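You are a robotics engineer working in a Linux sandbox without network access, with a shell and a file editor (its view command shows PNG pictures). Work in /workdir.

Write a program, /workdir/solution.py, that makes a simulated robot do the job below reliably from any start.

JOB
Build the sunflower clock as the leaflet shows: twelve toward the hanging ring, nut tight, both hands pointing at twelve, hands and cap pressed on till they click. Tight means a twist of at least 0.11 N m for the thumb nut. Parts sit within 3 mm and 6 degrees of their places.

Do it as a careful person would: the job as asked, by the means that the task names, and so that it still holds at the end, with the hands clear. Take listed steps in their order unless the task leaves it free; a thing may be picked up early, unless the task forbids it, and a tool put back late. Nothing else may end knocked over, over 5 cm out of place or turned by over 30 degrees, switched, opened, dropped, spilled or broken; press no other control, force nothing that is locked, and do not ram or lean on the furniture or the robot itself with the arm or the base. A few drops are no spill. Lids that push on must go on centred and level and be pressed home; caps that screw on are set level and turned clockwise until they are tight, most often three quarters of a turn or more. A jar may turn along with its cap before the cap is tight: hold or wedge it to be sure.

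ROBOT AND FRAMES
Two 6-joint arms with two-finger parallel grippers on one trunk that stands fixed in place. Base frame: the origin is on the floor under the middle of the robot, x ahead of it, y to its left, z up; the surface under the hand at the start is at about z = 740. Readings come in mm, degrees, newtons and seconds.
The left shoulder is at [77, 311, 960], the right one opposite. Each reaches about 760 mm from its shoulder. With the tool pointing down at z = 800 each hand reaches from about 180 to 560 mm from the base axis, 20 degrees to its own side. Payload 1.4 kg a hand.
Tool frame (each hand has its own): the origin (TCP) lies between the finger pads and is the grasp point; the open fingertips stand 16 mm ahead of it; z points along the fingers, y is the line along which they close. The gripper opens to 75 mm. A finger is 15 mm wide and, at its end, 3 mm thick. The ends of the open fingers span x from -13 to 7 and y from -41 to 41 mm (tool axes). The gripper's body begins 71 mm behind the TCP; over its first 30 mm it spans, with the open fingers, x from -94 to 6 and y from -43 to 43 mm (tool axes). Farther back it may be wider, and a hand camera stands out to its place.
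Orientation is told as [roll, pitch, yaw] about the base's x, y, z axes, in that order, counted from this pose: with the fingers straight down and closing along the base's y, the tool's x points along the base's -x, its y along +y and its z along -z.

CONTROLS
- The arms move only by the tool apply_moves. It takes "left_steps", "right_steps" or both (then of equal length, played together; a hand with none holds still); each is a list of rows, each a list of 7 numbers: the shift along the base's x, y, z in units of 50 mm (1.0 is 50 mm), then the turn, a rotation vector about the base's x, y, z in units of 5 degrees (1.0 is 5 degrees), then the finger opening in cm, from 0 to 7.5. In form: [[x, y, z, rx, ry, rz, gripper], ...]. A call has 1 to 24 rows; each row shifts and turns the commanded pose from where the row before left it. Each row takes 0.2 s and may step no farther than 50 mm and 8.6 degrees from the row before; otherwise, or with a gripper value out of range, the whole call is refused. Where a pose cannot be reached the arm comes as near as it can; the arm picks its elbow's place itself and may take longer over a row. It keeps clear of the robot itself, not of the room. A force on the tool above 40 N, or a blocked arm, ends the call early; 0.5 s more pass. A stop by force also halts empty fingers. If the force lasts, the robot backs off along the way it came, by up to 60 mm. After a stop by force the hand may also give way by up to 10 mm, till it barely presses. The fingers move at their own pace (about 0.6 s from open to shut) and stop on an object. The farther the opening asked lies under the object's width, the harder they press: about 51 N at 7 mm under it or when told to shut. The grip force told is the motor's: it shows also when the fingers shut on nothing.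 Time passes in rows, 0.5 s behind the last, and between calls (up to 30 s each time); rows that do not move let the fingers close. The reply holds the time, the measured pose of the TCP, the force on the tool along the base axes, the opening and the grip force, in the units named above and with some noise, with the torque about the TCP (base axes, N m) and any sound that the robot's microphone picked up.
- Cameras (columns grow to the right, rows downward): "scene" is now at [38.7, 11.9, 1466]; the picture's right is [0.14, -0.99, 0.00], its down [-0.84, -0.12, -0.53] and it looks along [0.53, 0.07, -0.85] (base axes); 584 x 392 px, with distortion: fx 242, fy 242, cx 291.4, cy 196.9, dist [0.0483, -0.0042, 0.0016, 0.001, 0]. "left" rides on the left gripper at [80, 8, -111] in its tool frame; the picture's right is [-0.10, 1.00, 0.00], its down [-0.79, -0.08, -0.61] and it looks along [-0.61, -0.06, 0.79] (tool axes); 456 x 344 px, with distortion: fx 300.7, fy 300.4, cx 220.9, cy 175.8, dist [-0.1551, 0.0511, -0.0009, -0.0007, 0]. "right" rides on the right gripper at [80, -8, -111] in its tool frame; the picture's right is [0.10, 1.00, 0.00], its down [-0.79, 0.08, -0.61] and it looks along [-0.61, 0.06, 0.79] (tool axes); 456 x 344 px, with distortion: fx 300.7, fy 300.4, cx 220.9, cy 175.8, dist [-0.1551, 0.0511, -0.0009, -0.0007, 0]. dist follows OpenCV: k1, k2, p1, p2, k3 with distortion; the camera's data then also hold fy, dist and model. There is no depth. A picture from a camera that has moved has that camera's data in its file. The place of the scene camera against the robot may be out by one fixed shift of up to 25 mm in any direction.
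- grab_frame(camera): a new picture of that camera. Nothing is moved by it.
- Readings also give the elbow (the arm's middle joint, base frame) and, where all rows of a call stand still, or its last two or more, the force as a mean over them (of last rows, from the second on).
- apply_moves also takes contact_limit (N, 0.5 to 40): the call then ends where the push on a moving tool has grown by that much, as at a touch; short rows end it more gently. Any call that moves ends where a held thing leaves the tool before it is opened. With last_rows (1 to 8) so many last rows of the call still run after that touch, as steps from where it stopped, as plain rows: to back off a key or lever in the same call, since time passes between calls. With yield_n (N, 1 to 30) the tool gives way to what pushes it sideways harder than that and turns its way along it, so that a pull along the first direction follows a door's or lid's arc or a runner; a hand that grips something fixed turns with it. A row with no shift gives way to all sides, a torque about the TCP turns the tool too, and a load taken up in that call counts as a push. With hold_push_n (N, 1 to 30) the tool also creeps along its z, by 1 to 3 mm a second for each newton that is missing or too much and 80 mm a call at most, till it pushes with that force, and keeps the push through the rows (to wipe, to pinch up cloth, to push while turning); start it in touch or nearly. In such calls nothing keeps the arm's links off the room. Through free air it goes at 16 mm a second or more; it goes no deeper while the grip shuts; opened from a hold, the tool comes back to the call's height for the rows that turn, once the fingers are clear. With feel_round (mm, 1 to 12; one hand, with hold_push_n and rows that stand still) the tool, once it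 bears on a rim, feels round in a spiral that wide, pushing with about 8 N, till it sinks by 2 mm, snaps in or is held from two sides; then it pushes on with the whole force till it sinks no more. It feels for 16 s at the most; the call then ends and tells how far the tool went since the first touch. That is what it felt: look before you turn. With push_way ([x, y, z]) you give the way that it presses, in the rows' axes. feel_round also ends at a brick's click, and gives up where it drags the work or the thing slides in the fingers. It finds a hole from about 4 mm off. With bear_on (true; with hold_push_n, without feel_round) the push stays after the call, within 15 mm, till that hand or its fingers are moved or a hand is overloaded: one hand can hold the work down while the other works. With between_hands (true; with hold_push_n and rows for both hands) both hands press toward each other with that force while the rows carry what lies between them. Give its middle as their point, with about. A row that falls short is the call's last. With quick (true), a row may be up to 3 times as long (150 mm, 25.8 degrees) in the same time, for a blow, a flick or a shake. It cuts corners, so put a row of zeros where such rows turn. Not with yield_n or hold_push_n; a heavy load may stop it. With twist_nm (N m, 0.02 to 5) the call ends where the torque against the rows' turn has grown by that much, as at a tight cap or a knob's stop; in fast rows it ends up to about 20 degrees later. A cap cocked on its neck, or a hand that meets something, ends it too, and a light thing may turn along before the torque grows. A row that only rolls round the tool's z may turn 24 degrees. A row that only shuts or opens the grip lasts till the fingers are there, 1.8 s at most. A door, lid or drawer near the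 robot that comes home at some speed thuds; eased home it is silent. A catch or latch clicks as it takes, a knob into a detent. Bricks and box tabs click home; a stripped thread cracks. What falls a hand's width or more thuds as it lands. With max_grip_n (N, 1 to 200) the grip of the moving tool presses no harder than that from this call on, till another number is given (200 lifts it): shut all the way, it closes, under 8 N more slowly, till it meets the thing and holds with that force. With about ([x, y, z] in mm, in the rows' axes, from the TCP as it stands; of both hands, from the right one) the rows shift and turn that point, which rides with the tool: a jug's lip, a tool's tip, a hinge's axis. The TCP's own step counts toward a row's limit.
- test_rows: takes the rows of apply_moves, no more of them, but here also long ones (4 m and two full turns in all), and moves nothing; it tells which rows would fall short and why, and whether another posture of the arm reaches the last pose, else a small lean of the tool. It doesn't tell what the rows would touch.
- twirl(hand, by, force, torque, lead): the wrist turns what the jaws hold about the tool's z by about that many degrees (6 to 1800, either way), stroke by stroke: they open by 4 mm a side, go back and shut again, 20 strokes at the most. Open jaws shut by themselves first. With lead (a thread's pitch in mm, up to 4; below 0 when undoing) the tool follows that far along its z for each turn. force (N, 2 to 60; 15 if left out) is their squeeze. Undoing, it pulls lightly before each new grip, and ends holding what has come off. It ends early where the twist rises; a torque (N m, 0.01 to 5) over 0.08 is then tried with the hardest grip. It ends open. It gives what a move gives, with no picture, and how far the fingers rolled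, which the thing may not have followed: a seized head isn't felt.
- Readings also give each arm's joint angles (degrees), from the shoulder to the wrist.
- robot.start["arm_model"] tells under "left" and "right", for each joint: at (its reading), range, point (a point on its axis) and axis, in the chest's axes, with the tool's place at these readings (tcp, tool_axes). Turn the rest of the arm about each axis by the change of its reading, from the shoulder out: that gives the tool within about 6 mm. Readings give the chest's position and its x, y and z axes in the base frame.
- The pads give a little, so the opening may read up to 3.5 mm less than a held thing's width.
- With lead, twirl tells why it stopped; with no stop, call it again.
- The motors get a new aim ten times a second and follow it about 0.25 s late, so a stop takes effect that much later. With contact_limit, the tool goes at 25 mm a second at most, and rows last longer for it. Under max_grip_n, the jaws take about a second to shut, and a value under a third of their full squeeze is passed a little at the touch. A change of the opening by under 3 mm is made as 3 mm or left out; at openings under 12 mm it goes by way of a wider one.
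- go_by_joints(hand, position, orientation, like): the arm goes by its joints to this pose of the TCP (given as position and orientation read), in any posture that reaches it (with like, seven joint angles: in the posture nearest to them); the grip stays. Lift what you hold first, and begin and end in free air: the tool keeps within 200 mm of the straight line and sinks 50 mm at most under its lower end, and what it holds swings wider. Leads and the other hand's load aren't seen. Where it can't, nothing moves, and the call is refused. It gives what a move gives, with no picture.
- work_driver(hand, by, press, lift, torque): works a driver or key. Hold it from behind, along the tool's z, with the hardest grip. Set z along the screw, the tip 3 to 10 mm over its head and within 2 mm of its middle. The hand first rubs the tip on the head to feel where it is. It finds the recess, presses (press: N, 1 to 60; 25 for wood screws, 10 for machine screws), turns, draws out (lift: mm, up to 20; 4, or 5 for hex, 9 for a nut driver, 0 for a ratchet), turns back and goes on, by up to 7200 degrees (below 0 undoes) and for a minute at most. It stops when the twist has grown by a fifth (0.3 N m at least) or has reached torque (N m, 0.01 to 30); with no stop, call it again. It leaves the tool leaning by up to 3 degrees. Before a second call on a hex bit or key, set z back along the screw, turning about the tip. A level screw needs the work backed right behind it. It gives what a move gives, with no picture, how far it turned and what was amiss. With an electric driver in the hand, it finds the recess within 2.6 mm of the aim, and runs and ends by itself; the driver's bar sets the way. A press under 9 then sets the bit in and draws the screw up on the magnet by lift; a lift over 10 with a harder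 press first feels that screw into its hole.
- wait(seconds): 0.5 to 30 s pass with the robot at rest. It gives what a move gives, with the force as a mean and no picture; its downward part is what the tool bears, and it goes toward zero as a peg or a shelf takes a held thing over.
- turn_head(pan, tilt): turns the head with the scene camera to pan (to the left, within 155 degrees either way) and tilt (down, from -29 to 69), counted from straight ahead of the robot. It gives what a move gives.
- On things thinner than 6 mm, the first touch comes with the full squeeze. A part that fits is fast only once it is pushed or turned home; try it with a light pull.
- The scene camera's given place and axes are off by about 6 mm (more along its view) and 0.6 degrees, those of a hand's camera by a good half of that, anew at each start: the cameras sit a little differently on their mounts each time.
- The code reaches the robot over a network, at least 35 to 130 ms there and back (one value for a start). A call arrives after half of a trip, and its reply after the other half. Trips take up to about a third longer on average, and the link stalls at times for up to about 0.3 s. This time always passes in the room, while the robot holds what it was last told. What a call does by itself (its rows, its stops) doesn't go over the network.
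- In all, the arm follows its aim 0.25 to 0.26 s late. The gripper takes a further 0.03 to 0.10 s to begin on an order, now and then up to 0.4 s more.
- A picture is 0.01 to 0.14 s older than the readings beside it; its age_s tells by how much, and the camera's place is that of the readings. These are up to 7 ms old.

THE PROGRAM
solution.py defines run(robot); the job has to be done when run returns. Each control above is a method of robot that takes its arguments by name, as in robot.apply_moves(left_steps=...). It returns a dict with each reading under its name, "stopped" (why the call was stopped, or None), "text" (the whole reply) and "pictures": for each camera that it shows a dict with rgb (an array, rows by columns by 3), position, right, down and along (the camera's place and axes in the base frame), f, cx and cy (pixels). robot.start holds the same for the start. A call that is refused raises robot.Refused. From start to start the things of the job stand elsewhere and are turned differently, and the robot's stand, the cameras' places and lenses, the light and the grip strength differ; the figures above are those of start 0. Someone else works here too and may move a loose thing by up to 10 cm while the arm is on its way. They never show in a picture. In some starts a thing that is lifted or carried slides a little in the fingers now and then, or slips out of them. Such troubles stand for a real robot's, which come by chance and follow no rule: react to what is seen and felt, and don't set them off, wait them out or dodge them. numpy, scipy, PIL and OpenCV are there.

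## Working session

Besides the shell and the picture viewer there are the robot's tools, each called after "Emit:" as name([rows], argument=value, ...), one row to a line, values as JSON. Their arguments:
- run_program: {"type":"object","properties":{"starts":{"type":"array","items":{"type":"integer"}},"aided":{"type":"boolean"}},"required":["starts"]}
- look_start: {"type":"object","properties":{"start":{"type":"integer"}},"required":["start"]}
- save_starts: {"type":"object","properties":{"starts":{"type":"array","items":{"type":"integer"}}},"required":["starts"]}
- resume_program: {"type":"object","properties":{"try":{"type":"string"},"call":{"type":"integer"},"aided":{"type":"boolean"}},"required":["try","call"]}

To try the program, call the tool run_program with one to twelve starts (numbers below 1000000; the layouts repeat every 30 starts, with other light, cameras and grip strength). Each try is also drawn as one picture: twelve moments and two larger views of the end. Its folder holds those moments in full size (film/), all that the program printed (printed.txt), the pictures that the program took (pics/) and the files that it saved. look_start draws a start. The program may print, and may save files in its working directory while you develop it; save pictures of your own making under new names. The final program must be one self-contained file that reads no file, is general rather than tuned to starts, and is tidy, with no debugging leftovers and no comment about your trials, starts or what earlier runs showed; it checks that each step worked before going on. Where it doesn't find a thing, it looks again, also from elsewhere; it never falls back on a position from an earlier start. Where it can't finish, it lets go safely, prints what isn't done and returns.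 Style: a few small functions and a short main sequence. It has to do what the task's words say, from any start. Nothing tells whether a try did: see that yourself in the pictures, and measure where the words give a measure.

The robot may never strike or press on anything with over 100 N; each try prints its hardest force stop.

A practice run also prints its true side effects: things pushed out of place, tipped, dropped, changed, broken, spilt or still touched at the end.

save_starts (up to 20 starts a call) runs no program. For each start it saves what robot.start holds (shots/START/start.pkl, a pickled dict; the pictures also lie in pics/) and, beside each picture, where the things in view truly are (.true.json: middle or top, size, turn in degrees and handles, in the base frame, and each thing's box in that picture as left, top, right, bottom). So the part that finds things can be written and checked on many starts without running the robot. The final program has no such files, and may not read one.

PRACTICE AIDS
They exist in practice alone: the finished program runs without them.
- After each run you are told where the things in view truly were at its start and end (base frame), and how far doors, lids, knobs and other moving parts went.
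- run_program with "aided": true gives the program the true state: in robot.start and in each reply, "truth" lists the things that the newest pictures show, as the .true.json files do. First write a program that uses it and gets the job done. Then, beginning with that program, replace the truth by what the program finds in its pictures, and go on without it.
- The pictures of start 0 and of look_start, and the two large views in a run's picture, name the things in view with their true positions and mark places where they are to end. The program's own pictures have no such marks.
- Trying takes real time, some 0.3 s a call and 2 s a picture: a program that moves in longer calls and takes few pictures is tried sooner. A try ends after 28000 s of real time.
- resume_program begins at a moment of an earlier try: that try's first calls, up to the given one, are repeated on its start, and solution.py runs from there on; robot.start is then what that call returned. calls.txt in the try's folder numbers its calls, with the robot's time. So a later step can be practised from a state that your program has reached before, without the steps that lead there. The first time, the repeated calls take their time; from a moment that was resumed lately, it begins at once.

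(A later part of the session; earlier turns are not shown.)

```bash
cd /workdir; cat src/f_steps.py
```

```text
# ---------------------------------------------------------------- handling

HOVER, TRIES, TIGHT = 60, 8, 0.14
PECKS = [(0, 0), (0, 0), (1, 0), (-1, 0), (0, 1), (0, -1), (1.5, 1.5), (-1.5, -1.5), (1.5, -1.5), (-1.5, 1.5)]


def close_in(bench, thing, goal, aside=False):
    """Hovers over a thing and looks at it closely, till the plan for it holds good."""
    step = plan(bench, thing, goal, aside)
    for tries in range(4):
        pose, part, arm, tool = thing.pose, thing.part, step.arm, step.tool
        bench.use(arm)
        arm.opening = 75
        arm.travel(frame((*(pose - tool)[:2, 3], 15)) @ tool @ frame((0, 0, -HOVER)))
        bench.locate(arm, thing)
        if tries and thing.part is part and apart(pose, thing.pose) < 8:
            thing.pose = pose
            return step
        step = plan(bench, thing, goal, aside)
        if step.arm is arm and abs(gap(tool, step.tool)).max() < 40:
            return step
    raise Missed(f"no grip on the {thing.part.name} was found")


def pick(bench, thing, arm, tool):
    """Grips a thing, with the fingertips down on what it lies on."""
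    part, hold = thing.part, inv(thing.pose) @ tool
    arm.opening = part.width + 2 * ROOM
    arm.slide(raised(tool, 22))
    bench.sight(arm, thing)
    place = carry(thing.pose @ hold, TIP)
    arm.settle(TIP, place + (0, 0, 0 if part is BACK else 6))
    if part is not BACK:
        arm.touch_down()
    if (carry(arm.pose, TIP) - place)[2] > 6:
        raise Missed(f"the fingers did not get down beside the {part.name}")
    arm.set_opening(0)
    if not 11 < arm.width < part.width + 3:
        raise Missed(f"the {part.name} was not caught")
    arm.held, arm.hold = thing, inv(arm.pose) @ thing.pose


def let_go(arm, rise=30):
    if arm.held:
        arm.held.pose, arm.held = arm.pose @ arm.hold, None
    arm.set_opening(min(arm.width + 2 * ROOM, 75))
    arm.slide(raised(arm.pose, rise))


def lift(bench, thing, arm, tool):
    pick(bench, thing, arm, tool)
    tips = carry(arm.pose, box((-2, 6), [0], [16]))
    guess = arm.pose @ arm.hold
    guess[2, 3] = tips[:, 2].min() - thing.part.hold[2]
    arm.hold = inv(arm.pose) @ guess
    bench.sight_hold(arm, (3, 3, 0.5, 0.5, 1, 10))
    arm.slide(raised(arm.pose, 15))


def set_down(arm, pose):
    tool = pose @ inv(arm.hold)
    arm.travel(raised(tool, 12))
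    arm.slide(raised(tool, -6), 8, learn=False)
    let_go(arm)


def drag(thing, arm, start, end):
    """Shoves a thing along with the shut fingers, whose tips bear lightly on the ground."""
    arm.opening = 0
    arm.slide(raised(start, 25))
    arm.slide(raised(start, -6), 8, learn=False)
    arm.follow(arm.line(raised(start, -12), raised(end, -15), 10), learn=False)
    arm.slide(raised(arm.pose, 30))
    thing.pose = frame(0.7 * (end - start)[:3, 3] * (1, 1, 0)) @ level(thing.pose, carry(end, TIP)[2])


def fetch(bench, thing, goal, aside=False):
    """Takes a thing into a hand that can bring it to its goal, or else only moves it out of the way."""
    for _ in range(7):
        step = close_in(bench, thing, goal, aside)
        if step.kind == "drag":
            drag(thing, *step[:3])
            continue
        lift(bench, thing, step.arm, step.tool)
        if step.kind == "set":
            return step.arm, inv(goal) @ step.target
        set_down(step.arm, step.target)
        thing.pose = level(thing.pose, thing.pose[2, 3])
        if aside:
            return None
    raise Missed(f"the {thing.part.name} can't be brought to its place")


def shift(bench, thing, goal):
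    """Slides a thing to a goal without lifting it."""
    arm, tool, _, kind = close_in(bench, thing, goal)
    if kind == "drag":
        raise Missed(f"the {thing.part.name} is out of reach")
    pick(bench, thing, arm, tool)
    aim = end = goal @ inv(arm.hold)
    for _ in range(3):
        arm.slide(aim, 15, learn=False)
        if apart(arm.pose, end) < 6:
            break
        aim = frame((end - arm.pose)[:3, 3] * (1, 1, 0)) @ aim
    arm.push(0)
    let_go(arm, HOVER)
    bench.sight_clock(arm)


def lower(bench, arm, seat, point, entry, tolerance):
    """Lowers the held part by eye, in small steps, and tells whether it got in at a height over its seat."""
    waits = 6
    for _ in range(30):
        bench.sight_clock(arm)
        goal, pose = bench.clock.pose @ seat, arm.pose @ arm.hold
        miss, turn = carry(goal, point) - carry(pose, point), wrap(heading(goal) - heading(pose))
        clear, turn = -miss[2] - entry, turn * (abs(turn) > 0.8 and len(arm.held.part.turns) > 1)
        if norm(miss[:2]) > 20:
            raise Missed("the clock has moved")
        if clear < -2.5 or arm.bears:
            return clear < -2.5
        drop = np.clip(clear * 0.6, 2, 10)
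        if clear < 2.5 and waits and (norm(miss[:2]) > tolerance or turn):
            waits, drop = waits - 1, 0
        arm.edge(carry(arm.hold, point), np.r_[miss[:2], -drop], turn)
    return False


def over(bench, arm, seat, height):
    """The tool's pose with the held part at a height over its seat."""
    entry = arm.held.part.entries[-1][0]
    return arm.above(raised(bench.clock.pose @ seat, entry) @ inv(arm.hold), height - entry, arm.hold[:3, 3])


def approach(bench, arm, seat):
    """Brings the held part over its seat, and looks at both."""
    arm.travel(over(bench, arm, seat, arm.held.part.entries[0][0] + 22))
    bench.sight_hold(arm)
    bench.locate(arm, bench.clock)
    arm.slide(over(bench, arm, seat, arm.held.part.entries[0][0] + 12))


def insert(bench, arm, seat, entries, point=ORIGIN):
    """Threads a point of the held part through the first entry, pecking round if need be, and leads it on down."""
    for peck in PECKS:
        if lower(bench, arm, seat @ frame((*peck, 0)), point, *entries[0]):
            for entry in entries[1:]:
                lower(bench, arm, seat, point, *entry)
            return
        arm.slide(over(bench, arm, seat, entries[0][0] + 5))
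    raise Missed(f"the {arm.held.part.name} did not go in")


def is_seated(bench, arm, thing, seat):
    """Whether a hand's camera sees a part at its seat on the clock."""
    view, goal = arm.look(bench.things(but=thing)), bench.clock.pose @ seat
    pose, share = fit_round(view, thing.part.shape, goal, (5, 5, 2, 3, 3, 5))
    miss = gap(goal, toward_twelve(view, pose)[0] if thing.part is FACE else pose)
    least = 0.2 if thing.part is NUT else 0.4  # brass may glare
    return share > least and norm(miss[:3] + (0.7 * (thing.part is PETAL), 0, 0)) < 2.6 and norm(miss[3:]) < 5


def mount(bench, arm, seat):
    """Lets go of the held part on its seat. One that only lies there gets a second look."""
    thing = arm.held
    let_go(arm, 45)
    if thing.part is PETAL or thing.part is FACE:
        bench.sight_clock(arm)
        if not is_seated(bench, arm, thing, seat):
            raise Missed(f"the {thing.part.name} does not sit right")
    bench.loose.remove(thing)
    thing.pose = seat
    bench.mounted.append(thing)


def strays(bench):
    """Looks at the clock with one hand after the other, and tells which parts are not at their seats."""
    doubtful = [thing for thing in bench.mounted if thing.part is not NUT]
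    for arm in bench.arms:
        if doubtful:
            bench.face_clock(arm, 150, 940, 0, -12)
            bench.sight_clock(arm)
            doubtful = [thing for thing in doubtful if not is_seated(bench, arm, thing, thing.pose)]
    return doubtful


def stroke(bench, arm, start, end, height):
    """Turns the hand round the clock's axis at a height over the nut's seat; at 0 it faces away from the shoulder."""
    middle = carry(bench.clock.pose @ NUT_SEAT, (0, 0, height))
    turns = np.linspace(start, end, int(abs(end - start) / 8.1) + 2)[1:] + bearing(middle - shoulder(arm.side))
    arm.follow([arm.joints_at(frame(middle, turn) @ grip(NUT, 0, -10)) for turn in turns], learn=False)


def free_hand(bench, arm):
    """Puts back what a hand holds, and forgets the place of what it has lost."""
    thing = arm.held
    if thing in bench.loose and arm.width > 5:
        arm.slide(raised(arm.pose, max(CRUISE - arm.pose[2, 3], 5)), 10)
        set_down(arm, thing.pose)
    elif thing in bench.loose:
        bench.loose.remove(thing)
    let_go(arm, np.clip(CRUISE - arm.pose[2, 3], 5, 45))


def attempt(bench, step, *details):
    """Tries a step till it works; after each miss it clears up, and prefers another grip."""
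    earlier = len(bench.failed_ways)
    for tries in range(TRIES):
        try:
            if tries:
                for arm in bench.arms:
                    free_hand(bench, arm)
                if bench.clock.pose is not None and any(map(bench.missing, LOOSE)):
                    bench.gather()
            result = step(bench, *details)
            del bench.failed_ways[earlier:]
            return result
        except Missed as trouble:
            print(f"Missed: {trouble}.")
            bench.failed_ways.append(bench.way)
    raise Missed(f"gave up after {TRIES} tries")


# ---------------------------------------------------------------- the steps

def free_slot(bench, petal, clock):
    """The next free slot for the hand nearest to a petal: each hand works round its own side toward the robot."""
    side = SIDES[bench.nearest_arm(petal).side]

    def merit(slot):
        room = min(apart(bench.clock.pose @ slot, pose) for _, pose in bench.things(but=petal))
        return min(room, 40), -(side * (heading(clock @ slot) + 45) % 360)

    return max((slot for slot in SLOTS if all(thing.pose is not slot for thing in bench.mounted)), key=merit)


def centre_clock(bench):
    """Brings the clock back to where both hands reach it."""
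    goal = frame(bench.work_spot, 45 * round(heading(bench.clock.pose) / 45))
    way = np.linspace(bench.clock.pose[:2, 3], goal[:2, 3], 6)
    if apart(bench.clock.pose, goal) < 18:
        return
    for thing in bench.loose:
        distances = norm(carry(thing.pose, thing.part.shape.points)[:, None, :2] - way, axis=2).min(0)
        room = 150 if thing.pose[0, 3] > 280 else 250  # near the stand, the hand has to lean toward the clock
        if distances[-1] < room or distances.min() < 100:
            place = goal @ free_slot(bench, thing, goal) if thing.part is PETAL else raised(goal, 10)
            fetch(bench, thing, place, aside=True)
    for _ in range(3):
        if apart(bench.clock.pose, goal) > 10:
            shift(bench, bench.clock, goal)


def set_petal(bench):
    def rank(thing):
        distance = apart(thing.pose, bench.clock.pose)
        side = bench.nearest_arm(thing).side
        return distance > 150, side == "left", apart(thing.pose, frame(shoulder(side)))

    centre_clock(bench)
    petal = min(bench.find(PETAL), key=rank)
    slot = free_slot(bench, petal, bench.clock.pose)
    arm, _ = fetch(bench, petal, bench.clock.pose @ slot)
    approach(bench, arm, slot)
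    insert(bench, arm, slot, PETAL.entries, np.array([-37.0, 0, 0]))
    mount(bench, arm, slot)


def set_petals(bench):
    """Sets petals till all eight are seen in their slots."""
    for _ in range(3):
        while not bench.is_on(PETAL):
            attempt(bench, set_petal)
        for petal in attempt(bench, strays):
            bench.mounted.remove(petal)
            bench.loose.append(Thing(PETAL, bench.clock.pose @ petal.pose))
        if bench.is_on(PETAL):
            return
    raise Missed("the petals do not stay in their slots")


def slip_over(bench, arm, seat):
    """Lowers the held face over the pin, which it hides, and tells whether it went down."""
    arm.slide(over(bench, arm, seat, 70))
    for height in (62, 52, 42, 32, 25):
        arm.settle(arm.hold[:3, 3], carry(bench.clock.pose @ seat, (0, 0, height)), 1.5)
        if arm.bears:
            return False
    return True


def set_face(bench):
    """The face hides the clock till it is well down, so the hand looks at the pin before it fetches the face."""
    face = bench.find(FACE)[0]
    if bench.failed_ways:  # a face that fell may have knocked petals out
        if apart(face.pose, bench.clock.pose) < 200:
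            fetch(bench, face, bench.clock.pose @ FACE_SEAT, aside=True)
        set_petals(bench)
    arm = bench.nearest_arm(face)
    bench.face_clock(arm, 0, STAR + 80, 0, -10)
    bench.locate(arm, bench.clock)
    arm, _ = fetch(bench, face, bench.clock.pose @ FACE_SEAT)
    arm.travel(over(bench, arm, FACE_SEAT, 78))
    bench.sight_hold(arm)
    if not any(slip_over(bench, arm, FACE_SEAT @ frame(3 * np.r_[peck, 0])) for peck in PECKS[1:]):
        raise Missed("the face did not go over the pin")
    insert(bench, arm, FACE_SEAT, FACE.entries[1:])
    arm.slide(raised(arm.pose, (over(bench, arm, FACE_SEAT, -3) - arm.pose)[2, 3]), 6, learn=False)
    mount(bench, arm, FACE_SEAT)


def set_nut(bench):
    arm, turn = fetch(bench, bench.find(NUT)[0], bench.clock.pose @ NUT_SEAT)
    seat = NUT_SEAT @ turn
    approach(bench, arm, seat)
    insert(bench, arm, seat, NUT.entries)
    mount(bench, arm, NUT_SEAT)


def tuck_in_petals(bench):
    """Slides petals that have crept out from under the face back against the hub, before the nut clamps them."""
    for _ in range(4):
        petals = [thing for thing in strays(bench) if thing.part is PETAL]
        if not petals:
            return
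        slot = bench.clock.pose @ petals[-1].pose
        bench.mounted.remove(petals[-1])
        try:
            shift(bench, Thing(PETAL, slot), slot @ frame((-10, 0, 0)))
        finally:
            bench.mounted.insert(0, petals[-1])


def grip_nut(bench, arm):
    """Shuts the fingers on the nut, a little higher each time, till their tips are clear of the face's collar."""
    seat, empty = bench.clock.pose @ NUT_SEAT, 0
    for height in np.arange(2.5, 7, 0.7):
        arm.settle(TIP, carry(seat, (0, 0, height)), 2)
        if carry(inv(seat) @ arm.pose, TIP)[2] > 1:
            arm.set_opening(22)
            if 24 < arm.width < 31:
                return
            empty += arm.width <= 24
            arm.set_opening(46)
        arm.slide(raised(arm.pose, 6))
    if empty > 4:
        bench.mounted.pop()
    raise Missed("the nut was not felt on the pin")


def tighten_nut(bench, arm):
    """Turns the nut clockwise, stroke by stroke, till the twist is well over that of the empty hand.

    Fingertips that sink onto the face feel a little twist too, so a small one counts only right after a fresh grip.
    """
    idle, turn, middle = [], -90, (bench.clock.pose @ NUT_SEAT)[:3, 3]
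    start = frame(middle, bearing(middle - shoulder(arm.side)) + turn) @ grip(NUT, 0, -10)
    bench.use(arm)
    arm.opening = 46
    arm.travel(raised(start, 52))
    bench.locate(arm, bench.clock)
    arm.slide(raised(start, 10), 10)
    for _ in range(30):
        stroke(bench, arm, turn, 100, 6)
        idle.append(-arm.twist)
        arm.renew_aim()
        bench.sight_clock(arm)
        grip_nut(bench, arm)
        turn, twists = 100, []
        while turn > -70 and max(twists, default=0) < TIGHT:
            step = 32 if twists and twists[-1] < TIGHT / 2 else 16
            stroke(bench, arm, turn, turn - step, -3)
            turn -= step
            twists.append(arm.twist - np.median(idle))
        if twists[0] > TIGHT or twists[-1] > 2 * TIGHT:
            return let_go(arm, 45)
        arm.set_opening(46)
    raise Missed("the nut did not get tight")


def screw_on_nut(bench):
    if not bench.is_on(NUT):
        set_nut(bench)
        attempt(bench, tuck_in_petals)
    arm = bench.nearest_arm(bench.clock)
    tighten_nut(bench, arm)
    bench.locate(arm, bench.clock)
    if not is_seated(bench, arm, bench.mounted[-1], NUT_SEAT):
        raise Missed("the nut is not down on the face")


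def press_on(bench, part, seat):
    """Sets a hand or the cap on the pin, and presses it till it clicks."""
    arm, turn = fetch(bench, bench.find(part)[0], bench.clock.pose @ seat)
    seat = seat @ turn
    approach(bench, arm, seat)
    arm.clicked = False
    insert(bench, arm, seat, part.entries)
    with contextlib.suppress(Missed):
        for force in (4, 8, 12, 16, 20, 24):
            if not arm.clicked:
                arm.push(force)
        if not arm.clicked:
            arm.press(30)
        arm.push(0)
    if not arm.clicked:
        raise Missed(f"the {part.name} did not click")
    mount(bench, arm, seat)


def run(robot):
    bench = Bench(robot)
    try:
        attempt(bench, Bench.calibrate)
        set_petals(bench)
        attempt(bench, Bench.find_clock)
        attempt(bench, set_face)
        attempt(bench, screw_on_nut)
        for part, seat in ((HOUR, HOUR_SEAT), (MINUTE, MINUTE_SEAT), (CAP, CAP_SEAT)):
            attempt(bench, press_on, part, seat)
        if wrong := attempt(bench, strays):
            raise Missed("not seen in place: " + ", ".join(thing.part.name for thing in wrong))
        print("The clock is built.")
    except Missed as trouble:
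        print(f"Not done: {trouble}. On the clock: {[thing.part.name for thing in bench.mounted]}.")
    for arm in bench.arms:
        with contextlib.suppress(Missed):
            free_hand(bench, arm)
            arm.park()
```

```bash
cd /workdir; cat src/e_bench.py
```

```text
# ---------------------------------------------------------------- knowing where things are

LOOSE = FACE, PETAL, HOUR, MINUTE, CAP, NUT
ASKEW = 40, 40, 30, 8, 8, 10  # how far a thing may seem out of place before an arm's errors are known


class Thing:
    def __init__(self, part, pose):
        self.part, self.pose = part, pose


class Relief:
    """The heights of what stands on the table, each widened a little, or much."""

    def __init__(self, things):
        heights = np.full((900, 500), TABLE, np.float32)
        solids = [carry(pose, points) for shape, pose in things for _, points in shape.solids]
        for points in sorted(solids, key=lambda points: points[:, 2].max()):
            cv2.fillConvexPoly(heights, cv2.convexHull(np.int32(points[:, :2] / 2 + (0.5, 450.5))), points[:, 2].max())
        self.maps = {wide: cv2.dilate(heights, np.ones((wide + 1,) * 2)) for wide in (2, 12)}

    def under(self, points, wide=2):
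        x, y = np.clip(points[:, :2] / 2 + (0.5, 450.5), 0, (499, 899)).astype(int).T
        return self.maps[wide][y, x]

    def resting(self, part, pose):
        """The height at which a part would lie at a place, and how far its pose may differ from that."""
        rim = carry(pose, part.shape.marks[::4, :3])
        heights = self.under(np.vstack([rim + shift for shift in box((-4, 4), (-4, 4), [0])]))
        low, high = np.percentile(np.where(heights > CRUISE, TABLE, heights), (0, 95))
        if part is BACK:
            return STAR, (5, 5, 2, 0.5, 0.5, 10)
        return (low + high) / 2, (5, 5, 3, 0.7, 0.7, 10) if high - low < 1 else (5, 5, 5, 8, 8, 10)


class Bench:
    """The arms, and what is known of the things on the table."""

    def __init__(self, robot):
        self.robot, self.arms = robot, [Arm(robot, side) for side in SIDES]
        self.tray, self.clock = None, Thing(BACK, None)
        self.loose, self.mounted = [], []  # mounted things have their poses in the clock's axes
        self.gone = []  # things that were not where they seemed to be
        self.way, self.failed_ways = None, []  # the last way of gripping that was planned, and those that went wrong
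        self.scene_shift, self.state = np.zeros(3), None
        self.doubt = np.diag(np.square([0.4, 0.7, 0.7, 4, 2.5, 2.5, 3, 3, 4] * 2 + [30] * 3))  # see learn_errors

    def things(self, but=None):
        """The (shape, pose) pairs of the parts."""
        held = {arm.held: arm.pose @ arm.hold for arm in self.arms if arm.held}
        parts = [(thing, held.get(thing, thing.pose)) for thing in (self.clock, *self.loose)]
        parts += [(thing, self.clock.pose @ thing.pose) for thing in self.mounted]
        return [(thing.part.shape, pose) for thing, pose in parts if thing is not but]

    def relief(self, but=None):
        return Relief([(TRAY, self.tray), (ROUND_TRAY, self.tray), (STAND, np.eye(4)), *self.things(but)])

    def missing(self, part):
        return (8 if part is PETAL else 1) - sum(thing.part.name == part.name for thing in self.loose + self.mounted)

    def find(self, part):
        """The loose things of a kind."""
        for _ in range(2):
            if found := [thing for thing in self.loose if thing.part.name == part.name]:
                return found
            self.gather()
        raise Missed(f"the {part.name} was not found")

    def give_up(self, thing, why):
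        """Forgets a thing, so that it will be searched for anew."""
        if thing in self.loose:
            self.loose.remove(thing)
            self.gone.append(thing)
        raise Missed(f"the {thing.part.name} {why}")

    def is_on(self, part):
        return sum(thing.part is part for thing in self.mounted) == (8 if part is PETAL else 1)

    @property
    def work_spot(self):
        """A place on the board where both hands reach the pin, and the left one the farthest slots."""
        return np.array([self.tray[0, 3] - 113, 45, STAR])

    def nearest_arm(self, thing):
        return min(self.arms, key=lambda arm: norm(thing.pose[:3, 3] - shoulder(arm.side)))

    def use(self, arm):
        for other in self.arms:
            if other is not arm:
                other.park()

    def spot_clock(self, view, middle, half, step, slack):
        """Searches a picture for the clock, by its face once that is on, else by its hub."""
        part, seat = (FACE, FACE_SEAT) if self.is_on(FACE) else (BACK, np.eye(4))
        height = STAR + seat[2, 3]
        found = spot(view, part, np.r_[middle[:2], height], half, step, 1, lambda _: (height, slack))
        if not found:
            raise Missed("the clock was not seen")
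        return found[0].pose @ inv(seat), found[0].score

    def overview(self):
        """A picture of the whole table, and the middle and half the size of what is to be searched in it."""
        self.use(None)
        picture = self.robot.grab_frame(camera="scene")["pictures"]["scene"]
        view = View(picture, white_balance(picture), frame(self.scene_shift) @ camera_pose(picture))
        _, guess = next(search(view, TRAY, "grey", range(-12, 13, 3), np.array([550, 50, BOARD]), (330, 700), 8))
        tray, share = fit(view, TRAY, guess, (40, 40, 15, 0.2, 0.2, 1), (20, 12, 8, 5, 3, 2, 2))
        if share < 0.35:
            raise Missed("the board was not seen")
        self.tray = level(tray, BOARD)
        view.pose = self.tray @ inv(tray) @ view.pose
        return view, carry(self.tray, (-65, 0, 0)), (320, 570), 2.5

    def find_clock(self):
        """Looks for the clock and its hanging ring with the head."""
        view, *field = self.overview()
        clock, score = self.spot_clock(view, *field, (5, 5, 2, 0.1, 0.1, 10))
        if score < 0.3:
            raise Missed("the clock was not seen")
        self.clock.pose = toward_ring(view, clock if self.clock.pose is None else turned_like(clock, self.clock.pose))

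    def survey(self, view, *field, on_top=False):
        """Searches a picture for the parts whose places aren't known, between the other things or on top of them."""
        own = [*view.things, (ROUND_TRAY, self.tray)]
        for part in filter(self.missing, LOOSE):
            view.things = own + [thing for thing in self.things() if not on_top or thing[0] is part.shape]
            resting = functools.partial(self.relief().resting, part)
            for seen in spot(view, part, *field, self.missing(part) + 2, resting):
                known = [thing.pose for thing in self.gone + self.loose if thing.part.name == part.name]
                if seen.score > 0.4 and self.missing(part) and all(apart(seen.pose, pose) > 20 for pose in known):
                    self.loose.append(Thing(seen.part, seen.pose))

    def gather(self):
        """Looks for missing parts with the head, then with the hands from all round, and last on the clock."""
        self.survey(*self.overview())
        for arm, swing in itertools.product(self.arms, (-40, -5, 25)):
            if any(map(self.missing, LOOSE)):
                base = frame(shoulder(arm.side), swing * SIDES[arm.side])
                self.use(arm)
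                arm.travel(base @ frame((300, 0, 0)) @ FLIP)
                self.survey(arm.look(), carry(base, (470, 0, BOARD - base[2, 3])), (330, 330), 1.8)
        for arm in self.arms:
            if any(map(self.missing, LOOSE)):
                self.face_clock(arm, 70, 930, 0, -5)
                self.survey(arm.look(), carry(self.clock.pose, (0, 0, 10)), (160, 160), 1.5, on_top=True)
        self.gone = []

    def face_clock(self, arm, back, height, turn, pitch):
        """Brings a hand to where its camera sees the clock."""
        place = self.clock.pose[:3, 3]
        self.use(arm)
        arm.opening = 75
        arm.travel(frame((*place[:2], height), bearing(place - shoulder(arm.side)) + turn)
                   @ frame((-back, 0, 0), pitch=pitch) @ FLIP)

    def calibrate(self):
        """Finds the arms' errors from views of the clock, and then the scene camera's."""
        self.robot.turn_head(pan=5, tilt=58)
        self.find_clock()
        for arm in self.arms:
            arm.find_fingers()
            for stand in ((260, 990, 0, -15), (150, 930, 40, -14), (90, 890, 0, -20), (150, 900, -40, -26)):
                self.face_clock(arm, *stand)
                self.sight_clock(arm, ASKEW)
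                self.learn_errors(arm, moved=False)
        true = self.clock.pose
        self.find_clock()
        self.scene_shift[:2] += (true - self.clock.pose)[:2, 3]
        self.find_clock()
        self.gather()

    def sight_clock(self, arm, slack=(10, 10, 5, 0.7, 0.7, 10)):
        """Looks where the clock is, and searches round that place if it isn't there."""
        view, last = arm.look(), self.clock.pose
        own = view.things

        def match(guess, *reaches):
            self.clock.pose = guess
            view.things = own + self.things(but=self.clock)
            return fit(view, BACK_SHAPE, guess, slack, *reaches)

        pose, share = match(last)
        if share < 0.65:
            view.things = own
            found = self.spot_clock(view, last[:3, 3], (250, 250), 2, slack)[0]
            if not self.is_on(FACE):
                found = turned_like(found, last)
            guesses = [found] + [swung(last, view.eye, found[:3, 3]) @ frame(yaw=yaw) for yaw in (0, -10, 10)]
            pose, share = max([(pose, share), *map(match, guesses[:4 if slack is ASKEW else 1])], key=second)
        if self.is_on(FACE):  # little of the back shows, so the face's rim has to lead the way to the pin
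            self.clock.pose = pose
            view.things = own + [thing for thing in self.things() if thing[0] is not FACE_SHAPE]
            face = fit(view, FACE_SHAPE, pose @ FACE_SEAT, (*slack[:5], 0.1))[0]
            pose, share = match(face @ inv(FACE_SEAT), (4, 3, 2, 2))
        self.clock.pose = pose if share > 0.5 else last
        if share <= 0.5:
            raise Missed("the clock is not where it was")

    def read_dial(self, arm):
        """Tells by the numerals how the clock is turned."""
        face, match = toward_twelve(arm.look(self.things()[1:]), self.clock.pose @ FACE_SEAT)
        if match < 0.3:
            raise Missed("the numerals were not seen")
        self.clock.pose = turned_like(self.clock.pose, face)

    def learn_errors(self, arm, moved=True):
        """The clock, as just seen, lies level at a known height; a Kalman filter draws the arms' errors from that."""
        seen, own = inv(arm.pose) @ self.clock.pose, np.arange(9) + 9 * self.arms.index(arm)

        def miss(x):
            return gap(frame((x[18], x[19], STAR), x[20]), arm.pose_at(arm.joints, x[own]) @ seen)

        if self.state is None or moved:
            self.state = np.r_[self.arms[0].errors, self.arms[1].errors, self.clock.pose[:2, 3],
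                               heading(self.clock.pose)]
        slopes = rates(miss, self.state)
        for moved in (moved, True):
            doubt = self.doubt + np.diag(np.square([0.05] * 18 + [50.0 * moved] * 3))
            weights = inv(slopes @ doubt @ slopes.T + np.diag(np.square([1.5] * 3 + [0.3] * 3)))
            if miss(self.state) @ weights @ miss(self.state) < 40:
                break
        gain, before = doubt @ slopes.T @ weights, self.state
        for _ in range(3):
            self.state = before - gain @ (miss(self.state) - slopes @ (self.state - before))
        self.doubt = doubt - gain @ slopes @ doubt
        self.arms[0].errors, self.arms[1].errors = self.state[:9], self.state[9:18]
        self.clock.pose = arm.pose @ seen

    def sight_hold(self, arm, slack=(1, 0.5, 1, 0.5, 1, 1)):
        """Looks how the held part sits in the hand, where it may slide and turn between the pads."""
        pose, share = fit_round(arm.look(self.things(but=arm.held)), arm.held.part.shape, arm.pose @ arm.hold, slack,
                                inv(arm.hold) @ frame(TIP - (0, 0, 5)))
        if share < 0.22:
            raise Missed(f"the {arm.held.part.name} is not in the hand")
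        arm.hold = inv(arm.pose) @ pose

    def sight(self, arm, thing):
        """Makes sure of a thing's pose from close by."""
        if thing is self.clock:
            return self.sight_clock(arm)
        pose, share = fit_round(arm.look(self.things(but=thing)), thing.part.shape, thing.pose, (4, 4, 2, 0.7, 0.7, 3))
        if share < 0.5:
            raise Missed(f"the {thing.part.name} is not where it was")
        thing.pose = pose

    def locate(self, arm, thing):
        """Looks closely for a thing round its last place."""
        if thing is self.clock:
            self.sight_clock(arm)
            if self.is_on(FACE):
                self.read_dial(arm)
            return self.learn_errors(arm)
        view, part = arm.look(self.things(but=thing)), thing.part if thing.part.upright else CAP
        resting = functools.partial(self.relief(but=thing).resting, part)
        found = spot(view, part, thing.pose[:3, 3], (130, 130), 1.5, 3, resting)
        for reaches in (4, 3, 2, 2), (12, 8, 5, 3, 2):
            found.append(closer_look(view, part, thing.pose, resting(thing.pose)[1], reaches))
        seen = max(found, key=lambda seen: seen.score - apart(seen.pose, thing.pose) / 300)
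        if seen.score < 0.5:
            self.give_up(thing, "is not where it was")
        thing.pose, thing.part = seen.pose, seen.part


# ---------------------------------------------------------------- choosing grips

ROOM = 7  # between an open finger and the part
PITCHES = (-10, 3, -16, -24, -33, -40, 16, 28, 37)
BODY = np.vstack([box(range(-94, 11, 20), range(-48, 49, 16), [-68]), box((-85, -5), (-40, 40), (-160, -240)),
                  box((58, 80, 102), (-30, -10, 10, 30), (-89, -133))])  # points on the palm, the wrist and the camera
Plan = namedtuple("Plan", "arm tool target kind")


def grip(part, turn, pitch, along=0):
    """The tool's pose in a part's axes, with the fingertips' lowest edge at the part's hold, or along from it."""
    return frame(part.hold + np.array([along, 0, abs(pitch) * 0.07]), turn, pitch) @ FLIP @ frame(-TIP)


def strain(relief, arm, tool, opening, rise=0):
    """How awkward a tool pose is; infinite if it, or a rise above it, is out of reach or something is in the way."""
    top = raised(tool, rise)
    if norm(tool[:3, 3] - shoulder(arm.side)) > 790 or (margin := joint_margin(q := joints_for(arm.side, top))) < 0:
        return np.inf
    if (margin := min(margin, joint_margin(arm.joints_at(top)))) < 0:
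        return np.inf
    tips, body = carry(tool, fingers(opening).marks[::5, :3]), carry(tool, BODY)
    sunk = (relief.under(tips) - tips[:, 2]).max()
    if sunk > 6 or (relief.under(body, 12) - body[:, 2]).max() > -6:
        return np.inf
    return 10 / (margin + 3) + max(sunk, 0) / 3 + abs(tilt(tool @ FLIP) - 10) / 15 + abs(q[5]) / 300


def holds(relief, part, poses, ways, rise=0):
    """For each (arm, turn, pitch, along) that can hold a part at one of some poses: the least strain, and the pose."""
    best = {}
    for way in ways:
        tool = grip(part, *way[1:])
        costs = [strain(relief, way[0], pose @ tool, part.width + 2 * ROOM, rise) for pose in poses]
        if min(costs, default=np.inf) < np.inf:
            best[way] = min(costs), poses[np.argmin(costs)]
    return best


def alike(part, pose):
    """The poses of a part that can't be told from one pose."""
    return [pose @ frame(yaw=yaw) for yaw in (ALL_ROUND if len(part.turns) == 1 else [0])]


def spare_places(bench, relief, thing):
    """Free, flat places for a thing, clear of the clock's way to the work spot; the nearest come first."""
    radius = thing.part.shape.radius
    way = np.linspace(bench.clock.pose[:2, 3], bench.work_spot[:2], 8)
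    disc = lathe(*[(r, 0) for r in np.linspace(3, max(radius + 6, 35), 6)], sides=30)
    places = []
    for place in box(range(250, 600, 15), bench.tray[1, 3] + np.arange(-450, 451, 15), [0]):
        heights = relief.under(place + disc)
        if np.ptp(heights) < 1 and heights[0] < BOARD + 1 and norm(way - place[:2], axis=1).min() > 155 + radius:
            places.append(place + (0, 0, heights[0]))

    def awkward(place):
        return norm(place - thing.pose[:3, 3]) / 3 + max(60, min(abs(norm(place - shoulder(s)) - 480) for s in SIDES))

    chosen = []
    for place in sorted(places, key=awkward):
        if all(norm(place - other) > 50 for other in chosen):
            chosen.append(place)
    return chosen


def plan(bench, thing, goal, aside=False):
    """How to take a thing to its goal, or else to a place from which it can be taken there."""
    part, relief = thing.part, bench.relief(but=thing)
    stances = itertools.product(part.turns, PITCHES) if part.upright else ((180, -34), (180, -22), (0, 45))
    ways = [(arm, *stance) for stance in stances for arm in bench.arms]
    takes = holds(relief, part, alike(part, thing.pose), ways)
    if part is PETAL and not takes:
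        takes = holds(relief, part, [thing.pose], [(*way, along) for way in ways for along in (-18, -46)])
    if part.upright:
        ways = [way for way in ways if abs(way[2]) < part.lean]
        sets = holds(relief, part, alike(part, goal), ways, part.entries[0][0] + 5)
    else:
        place = spare_places(bench, relief, thing)[0] + (0, 0, 8)
        sets = holds(relief, part, [frame(place, yaw, -75) @ frame((0, 0, -7)) for yaw in ALL_ROUND], ways)

    def best(first, then):
        costs = [(way, first[way][0] + then[way][0] + bench.failed_ways.count(way)) for way in first if way in then]
        return min(costs, key=second, default=(None, 50))

    if not sets and not aside:
        raise Missed(f"the place for the {part.name} is out of reach")
    way, target = best(takes, sets)[0], None
    if way and not aside and tilt(thing.pose) < 6:
        target = sets[way][1]
    elif takes and part is not BACK:
        least = np.inf
        for rank, place in enumerate(spare_places(bench, relief, thing)):
            for yaw in range(0, 360, 30) if len(part.turns) > 1 else [0]:
                there = holds(relief, part, alike(part, frame(place, yaw)), {**takes, **sets})
                (one, cost), more = best(takes, there), best(there, sets)[1]
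                if one and cost + more + rank / 8 < least:
                    way, target, least = one, there[one][1], cost + more + rank / 8
            if least < 3 + rank:
                break
    if target is None:
        return plan_drag(bench, thing)
    thing.pose, bench.way = takes[way][1], way
    return Plan(way[0], thing.pose @ grip(part, *way[1:]), target, "set" if apart(target, goal) < 1 else "move")


def shove(shape, tips, way):
    """Yields, for every 20 mm that each of some fingertips goes one way, the pose it has shoved a flat shape into.

    The tips and the way are complex numbers in the shape's axes.
    """
    rim, places, turns = shape.marks[:, :2] @ (1, 1j), 0 * tips, 0 * tips.real
    for length in range(2, 162, 2):
        spins = np.exp(1j * turns)
        own = (tips + length * way - places) / spins
        near = rim[abs(own[:, None] - rim).argmin(1)]
        normal = np.exp(1j * np.angle(near - own))
        push = normal * np.exp(1j * np.clip(np.angle(way / spins / normal), -0.4, 0.4))
        turn = (near.conj() * push).imag / (0.7 * rim.var())
        amount = np.maximum(4 - abs(near - own), 0) / ((push + 1j * turn * near) / normal).real
        places, turns = places + amount * push * spins, turns + amount * turn
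        if length % 20 == 0:
            yield length, [frame((z.real, z.imag, 0), np.degrees(angle)) for z, angle in zip(places, turns)]


def lanes(arm, thing, relief):
    """Ways to shove a thing, the best first: the cost, a frame at the thing's rim with x along the way, how far."""
    marks, flat = thing.part.shape.marks[:, :3], level(thing.pose, 0)
    rim = carry(thing.pose, marks)
    floor = BOARD if np.percentile((rim - marks)[:, 2], 75) > (TABLE + BOARD) / 2 else TABLE
    handle, base = (-20 * (thing.part is PETAL), 0, 0), lathe((25, 0), sides=8)

    def awkward(pose):
        far = norm((carry(pose, handle) - shoulder(arm.side))[:2]) - 470
        return (max(far, 290 - pose[0, 3], 0) + 40 * (relief.under(carry(pose, base)).min() < floor)
                + 30 * (relief.under(carry(pose, marks[::4]), 12).max() > floor))

    found = []
    for yaw in range(0, 360, 15):
        lane, cost = frame((*flat[:2, 3], floor), yaw), 0
        x, y, _ = carry(inv(lane), rim).T
        tips = np.array([x[abs(y - aside) < 5].min() - 5 + 1j * aside for aside in np.arange(y.min(), y.max(), 4)])
        way = np.exp(1j * np.radians(yaw - heading(flat)))
        for length, moves in shove(thing.part.shape, tips * way, way):
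            cost += 1 + 4 * max(relief.under(rim + length * lane[:3, 0]).max() - floor, 0)
            ends = np.convolve([awkward(flat @ move) for move in (np.eye(4), *moves, np.eye(4))], [1 / 3] * 3, "valid")
            found += [(cost + end, lane @ frame((tip.real, tip.imag, 0)), length)
                      for end, tip, move in zip(ends, tips, moves) if norm(move[:2, 3]) > 20]
    return sorted(found, key=itemgetter(0))


def plan_drag(bench, thing):
    """How to shove a thing that can't be gripped to a better place, with the shut fingers' tips behind it."""
    arm, relief = bench.nearest_arm(thing), bench.relief(but=thing)

    @functools.cache
    def poke(turn, *point):
        tools = [frame(point, bearing(point - shoulder(arm.side)), pitch) @ frame(yaw=turn) @ FLIP @ frame(-TIP)
                 for pitch in (37, 25, 0, -15, -25, -33, -40, -46, -51, -55)]
        return min(((tool, strain(relief, arm, tool, 0)) for tool in tools), key=second)

    best, least = None, np.inf
    for (cost, lane, length), room, turn in itertools.product(lanes(arm, thing, relief), (14, 8, 3), (0, 90, -90)):
        own = cost / 12 + 6 / room
        if own < least:
            start, first = poke(turn, *carry(lane, (-room, 0, 0)))
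            if own + first < least:
                end, then = poke(turn, *carry(lane, (length, 0, 0)))
                if own + first + then / 4 < least:
                    best, least = Plan(arm, start, end, "drag"), own + first + then / 4
    return best or bench.give_up(thing, "is out of reach")
```

```bash
cd /workdir; cat src/d_arm.py; cat dev/build.py; cat dev/ed.py
```

```text
# ---------------------------------------------------------------- moving

CRUISE = 885.0  # height of the tool between places
STIFFNESS = np.array([80, 80, 80, 20, 12, 12]) * 1000 * np.radians(1) ** 2  # N mm for one degree squared
FRICTION = np.array([[-0.5, -1.9, -1.1, -1.15, -0.75, -0.7], [0.5, 1.3, 1.1, 1.15, 0.75, 0.7]])
LIMITS = np.array([140, 110, 170, 85.5, 85, 116])
HOME = np.array([0, 30, 90, 60, 0, 0])


class Arm:
    """An arm whose readings are off by errors, and whose aim has to lead them against friction."""

    def __init__(self, robot, side):
        self.robot, self.side = robot, side
        self.errors, self.leads, self.clicked = np.zeros(9), FRICTION.copy(), False
        self.read(robot.start)
        self.aim, self.opening = self.joints, 75.0
        self.held, self.hold, self.picture = None, None, None
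        picture = robot.start["pictures"][side]
        self.gains = white_balance(picture)
        self.mount = self.told_mount = inv(self.pose) @ camera_pose(picture)

    @property
    def pose(self):
        return self.pose_at(self.joints, self.errors)

    @property
    def bears(self):
        """Whether the shoulder leans on something."""
        return (self.aim - self.joints)[1] > 2.3

    @property
    def twist(self):
        """The clockwise twist of the wrist in N m, friction included: the mean of what its motor and its lag tell."""
        return (self.torque - 0.175 * (self.aim - self.joints)[5]) / 2

    def offset(self, errors):
        """The errors are six joint angles and a shift; in the home posture the angles don't move the tool."""
        return errors[6:] + (tool_pose(self.side, HOME) - tool_pose(self.side, HOME + errors[:6]))[:3, 3]

    def pose_at(self, q, errors):
        """The tool's true pose at some joint readings."""
        return frame(self.offset(errors)) @ tool_pose(self.side, q + errors[:6])

    def joints_at(self, pose):
        """The joint readings that bring the tool truly to a pose, or as near as is safe."""
        pose = tool_pose(self.side, np.clip(joints_for(self.side, pose), -LIMITS, LIMITS))
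        q = joints_for(self.side, frame(-self.offset(self.errors)) @ pose)
        return np.clip(q - self.errors[:6], -LIMITS, LIMITS)

    def read(self, reply):
        s, side = SIDES[self.side], self.side
        a = reply[side + "_joint angles"]
        q = np.array([-s * a[0], a[1], a[3], a[4], s * (a[5] - 90), s * a[6]])
        miss = reply[side + "_position"] - tool_pose(side, q)[:3, 3]
        self.joints = q + np.linalg.pinv(rates(lambda x: tool_pose(side, x)[:3, 3], q)) @ miss
        self.angles, self.width, self.torque = a, reply[side + "_width"], reply[side + "_ft_torque"][2]
        self.listen(reply)

    def listen(self, reply):
        self.clicked |= "snap" in reply["text"] or "click" in reply["text"]
        return reply

    def check(self, reply):
        """Reads the reply to a move, which has to have run to its end."""
        self.read(reply)
        if reply["stopped"] or "now the measured one" in reply["text"]:
            self.aim = self.joints
            raise Missed(f"the {self.side} arm was stopped ({reply['stopped']})")

    def play(self, aims, rest=1):
        """Sends the aim through a list of joint vectors, a row each where the step allows."""
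        poses, rows = [tool_pose(self.side, q) for q in (self.aim, *aims, *[aims[-1]] * rest)], []
        for a, b in zip(poses, poses[1:]):
            shift, turn = b[:3, 3] - a[:3, 3], a[:3, :3] @ gap(a, b)[3:]
            count = int(max(norm(shift) / 49, norm(turn) / 8.5)) + 1
            rows += [[*(shift / count / 50), *(turn / count / 5), self.opening / 10]] * count
        self.aim, self.picture = aims[-1], None
        for first in range(0, len(rows), 24):
            self.check(self.robot.apply_moves(**{self.side + "_steps": np.array(rows[first:first + 24]).tolist()}))

    def renew_aim(self):
        """Tells the aim outright, since it drifts when it is told by steps."""
        pose = tool_pose(self.side, self.aim)
        turn = Rotation.from_matrix((pose @ FLIP)[:3, :3]).as_euler("xyz", degrees=True)
        with contextlib.suppress(self.robot.Refused):
            self.check(self.robot.go_by_joints(hand=self.side, position=pose[:3, 3].tolist(),
                                               orientation=turn.tolist(), like=self.angles))

    def follow(self, path, rest=1, learn=True):
        """Takes the joints along a path, and learns how far each one lags."""
        aims, aim, last, run = [], self.aim, self.joints, np.zeros(6)
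        for q in path:
            step = np.where(abs(q - last) > np.where((q - last) * run > 0, 0, 0.06), q - last, 0)
            run = np.where(step * run < 0, 0, run) + step
            aim = np.where(step != 0, q + np.where(step > 0, self.leads[1], self.leads[0]), aim)
            last = last + step
            aims.append(aim)
        self.play(aims, rest)
        if learn:
            lag = np.clip(self.aim - self.joints, FRICTION - 0.8, FRICTION + 0.8)
            self.leads += (run * [[-1], [1]] > 1) * (lag - self.leads) / 2

    def edge(self, point, shift, turn=0.0):
        """Shifts a point of the tool a little: sideways and round with the wrist, down with the shoulder."""
        def place(q):
            pose = self.pose_at(q, self.errors)
            return np.r_[carry(pose, point), wrap(heading(pose) - facing)]

        facing, step, lag = heading(self.pose), np.zeros(6), self.aim - self.joints
        slopes = rates(place, self.joints)
        step[1] = shift[2] * inv(slopes[:3, [1, 3, 4]])[0, 2]
        step[3:] = np.linalg.solve(slopes[[0, 1, 3], 3:], (np.r_[shift, turn] - slopes @ step)[[0, 1, 3]])
        step[5] *= turn != 0
        step[3:5] = np.linalg.solve(slopes[:2, 3:5], shift[:2] - slopes[:2, [1, 5]] @ step[[1, 5]])
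        lead = 0.7 * np.where(step > 0, self.leads[1], self.leads[0])
        lag = np.where((abs(step) > 0.04) & ((lead - lag) * step > 0), lead, lag)
        lag[3:] = np.clip(lag, *(1.3 * self.leads))[3:]
        lag[[0, 2]] = 0
        self.play([self.joints + lag + step], rest=1)

    def settle(self, point, place, tolerance=0.8):
        """Edges a point of the tool to a place near it, and no higher than it is."""
        for _ in range(5):
            miss = place - carry(self.pose, point)
            if self.bears or norm(miss[:2]) < tolerance and miss[2] > -2:
                return
            self.edge(point, np.r_[miss[:2], min(miss[2], 0)])

    def touch_down(self):
        """Lowers the fingertips till they bear on something."""
        for _ in range(5):
            if not self.bears:
                self.edge(TIP, np.array([0, 0, -5]))

    def push(self, force, rest=1):
        """Bears down with a force in newtons, without a sideways part."""
        give = -force * rates(lambda q: tool_pose(self.side, q)[2:3, 3], self.joints)[0] / STIFFNESS
        end = self.joints + give + np.clip(give, *self.leads)
        self.play(np.linspace(self.aim, end, int(abs(end - self.aim).max() / 1.5) + 2)[1:], rest)

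    def press(self, force):
        """Bears down by the arm's own control, which can press harder."""
        self.picture = None
        rows = [[0] * 6 + [self.opening / 10]] * 12
        self.read(self.robot.apply_moves(**{self.side + "_steps": rows}, hold_push_n=force, push_way=[0, 0, -1]))
        self.aim = self.joints
        self.renew_aim()

    def above(self, pose, height, point=TIP):
        """A pose from which shoulder and wrist alone lower a point of the tool straight down into another."""
        q, place = self.joints_at(pose), carry(pose, point) + (0, 0, height)
        for _ in range(3):
            slopes = rates(lambda x: carry(self.pose_at(x, self.errors), point), q)[:, [1, 3, 4]]
            q[[1, 3, 4]] += np.linalg.solve(slopes, place - carry(self.pose_at(q, self.errors), point))
        return self.pose_at(q, self.errors)

    def line(self, start, end, speed):
        """The joints along a straight way, which begins and ends slowly."""
        change, swing = gap(start, end), abs(self.joints_at(end) - self.joints_at(start))[:3].max()
        count = int(max(norm(change[:3]) / speed, norm(change[3:]) / 6, swing * 6 / speed) * 1.5) + 2
        shares = np.sin(np.arange(1, count + 1) / count * np.pi / 2) ** 2
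        return [self.joints_at(between(start, end, share)) for share in shares]

    def slide(self, pose, speed=20, **options):
        self.follow(self.line(self.pose, pose, speed), **options)

    def travel(self, pose):
        """Goes up, over at cruising height, and down to a pose."""
        over = [raised(end, max(0, CRUISE - end[2, 3])) for end in (self.pose, pose)]
        start, end = (joints_for(self.side, p) for p in over)
        count = int(max(apart(*over) / 40, abs(end - start).max() / 7)) + 1
        across = [tool_pose(self.side, q) for q in np.linspace(start, end, count + 1)[1:]]
        self.follow(self.line(self.pose, over[0], 40)
                    + [self.joints_at(raised(p, max(0, CRUISE - p[2, 3]))) for p in across]
                    + self.line(over[1], pose, 40), rest=0)
        self.renew_aim()

    def park(self):
        away = frame((270, 440 * SIDES[self.side], 1010), pitch=-15) @ FLIP
        if apart(self.pose, away) > 25:
            self.travel(away)

    def set_opening(self, opening):
        self.opening = opening
        self.play([self.aim], rest=1)

    def look(self, things=()):
        self.picture = self.picture or self.listen(self.robot.grab_frame(camera=self.side))["pictures"][self.side]
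        self.joints = joints_for(self.side, camera_pose(self.picture) @ inv(self.told_mount))
        own = [(fingers(round(self.width)), self.pose), (PALM, self.pose)]
        return View(self.picture, self.gains, self.pose @ self.mount, [*own, *things])

    def find_fingers(self):
        """Finds out how the camera sits, from where it sees the open fingers."""
        view = self.look()
        shape = view.things.pop(0)[0]
        seen, share = fit(view, shape, self.pose, (5, 5, 5, 0.3, 0.3, 0.3), (20, 12, 8, 5, 3, 2, 2))
        if share > 0.4:
            self.mount = inv(seen) @ view.pose
"""build.py lib|dev|final|<name> [try call]   (resume from the last mark at that call)"""
import sys,glob,pickle,base64,zlib
mode=sys.argv[1]
src=''.join(open(f).read() for f in sorted(glob.glob('/workdir/src/*.py')))
shim=open('/workdir/dev/shim.py').read()
open('/workdir/dev/lib.py','w').write(src+shim)
if mode=='lib': sys.exit()
if mode!='final':
    src+='\n'+shim
    if mode!='dev': src+='\n'+open(f'/workdir/dev/{mode}.py').read()
    src+='\n'+open('/workdir/dev/traces.py').read()
    if len(sys.argv)>2:
        d=(glob.glob(f'/workdir/runs/{sys.argv[2]}') or glob.glob(f'/workdir/runs/{sys.argv[2]}*'))[0]
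        marks=[m for m in pickle.load(open(d+'/log.pkl','rb'))['marks'] if m[0]==int(sys.argv[3])]
        print('resume',d,[m[1] for m in marks])
        src+=f"\nRESUME = zlib.decompress(base64.b64decode({base64.b64encode(zlib.compress(marks[-1][2]))!r}))\n"
open('/workdir/solution.py','w').write(src)
compile(src,'solution.py','exec')
def sub(path, old, new):
    path='/workdir/src/'+{'a':'a_geometry','b':'b_shapes','c':'c_vision','d':'d_arm','e':'e_bench','f':'f_steps'}[path]+'.py'
    s=open(path).read()
    assert s.count(old)==1, (path, old, s.count(old))
    open(path,'w').write(s.replace(old,new))
def cut(path, start, end, new):
    """replace from the start marker up to (not including) the end marker; end None = to the end"""
    path='/workdir/src/'+{'a':'a_geometry','b':'b_shapes','c':'c_vision','d':'d_arm','e':'e_bench','f':'f_steps'}[path]+'.py'
    s=open(path).read()
    assert s.count(start)==1, (path, start, s.count(start))
    i=s.index(start); j=len(s) if end is None else s.index(end,i+1)
    open(path,'w').write(s[:i]+new+s[j:])
```

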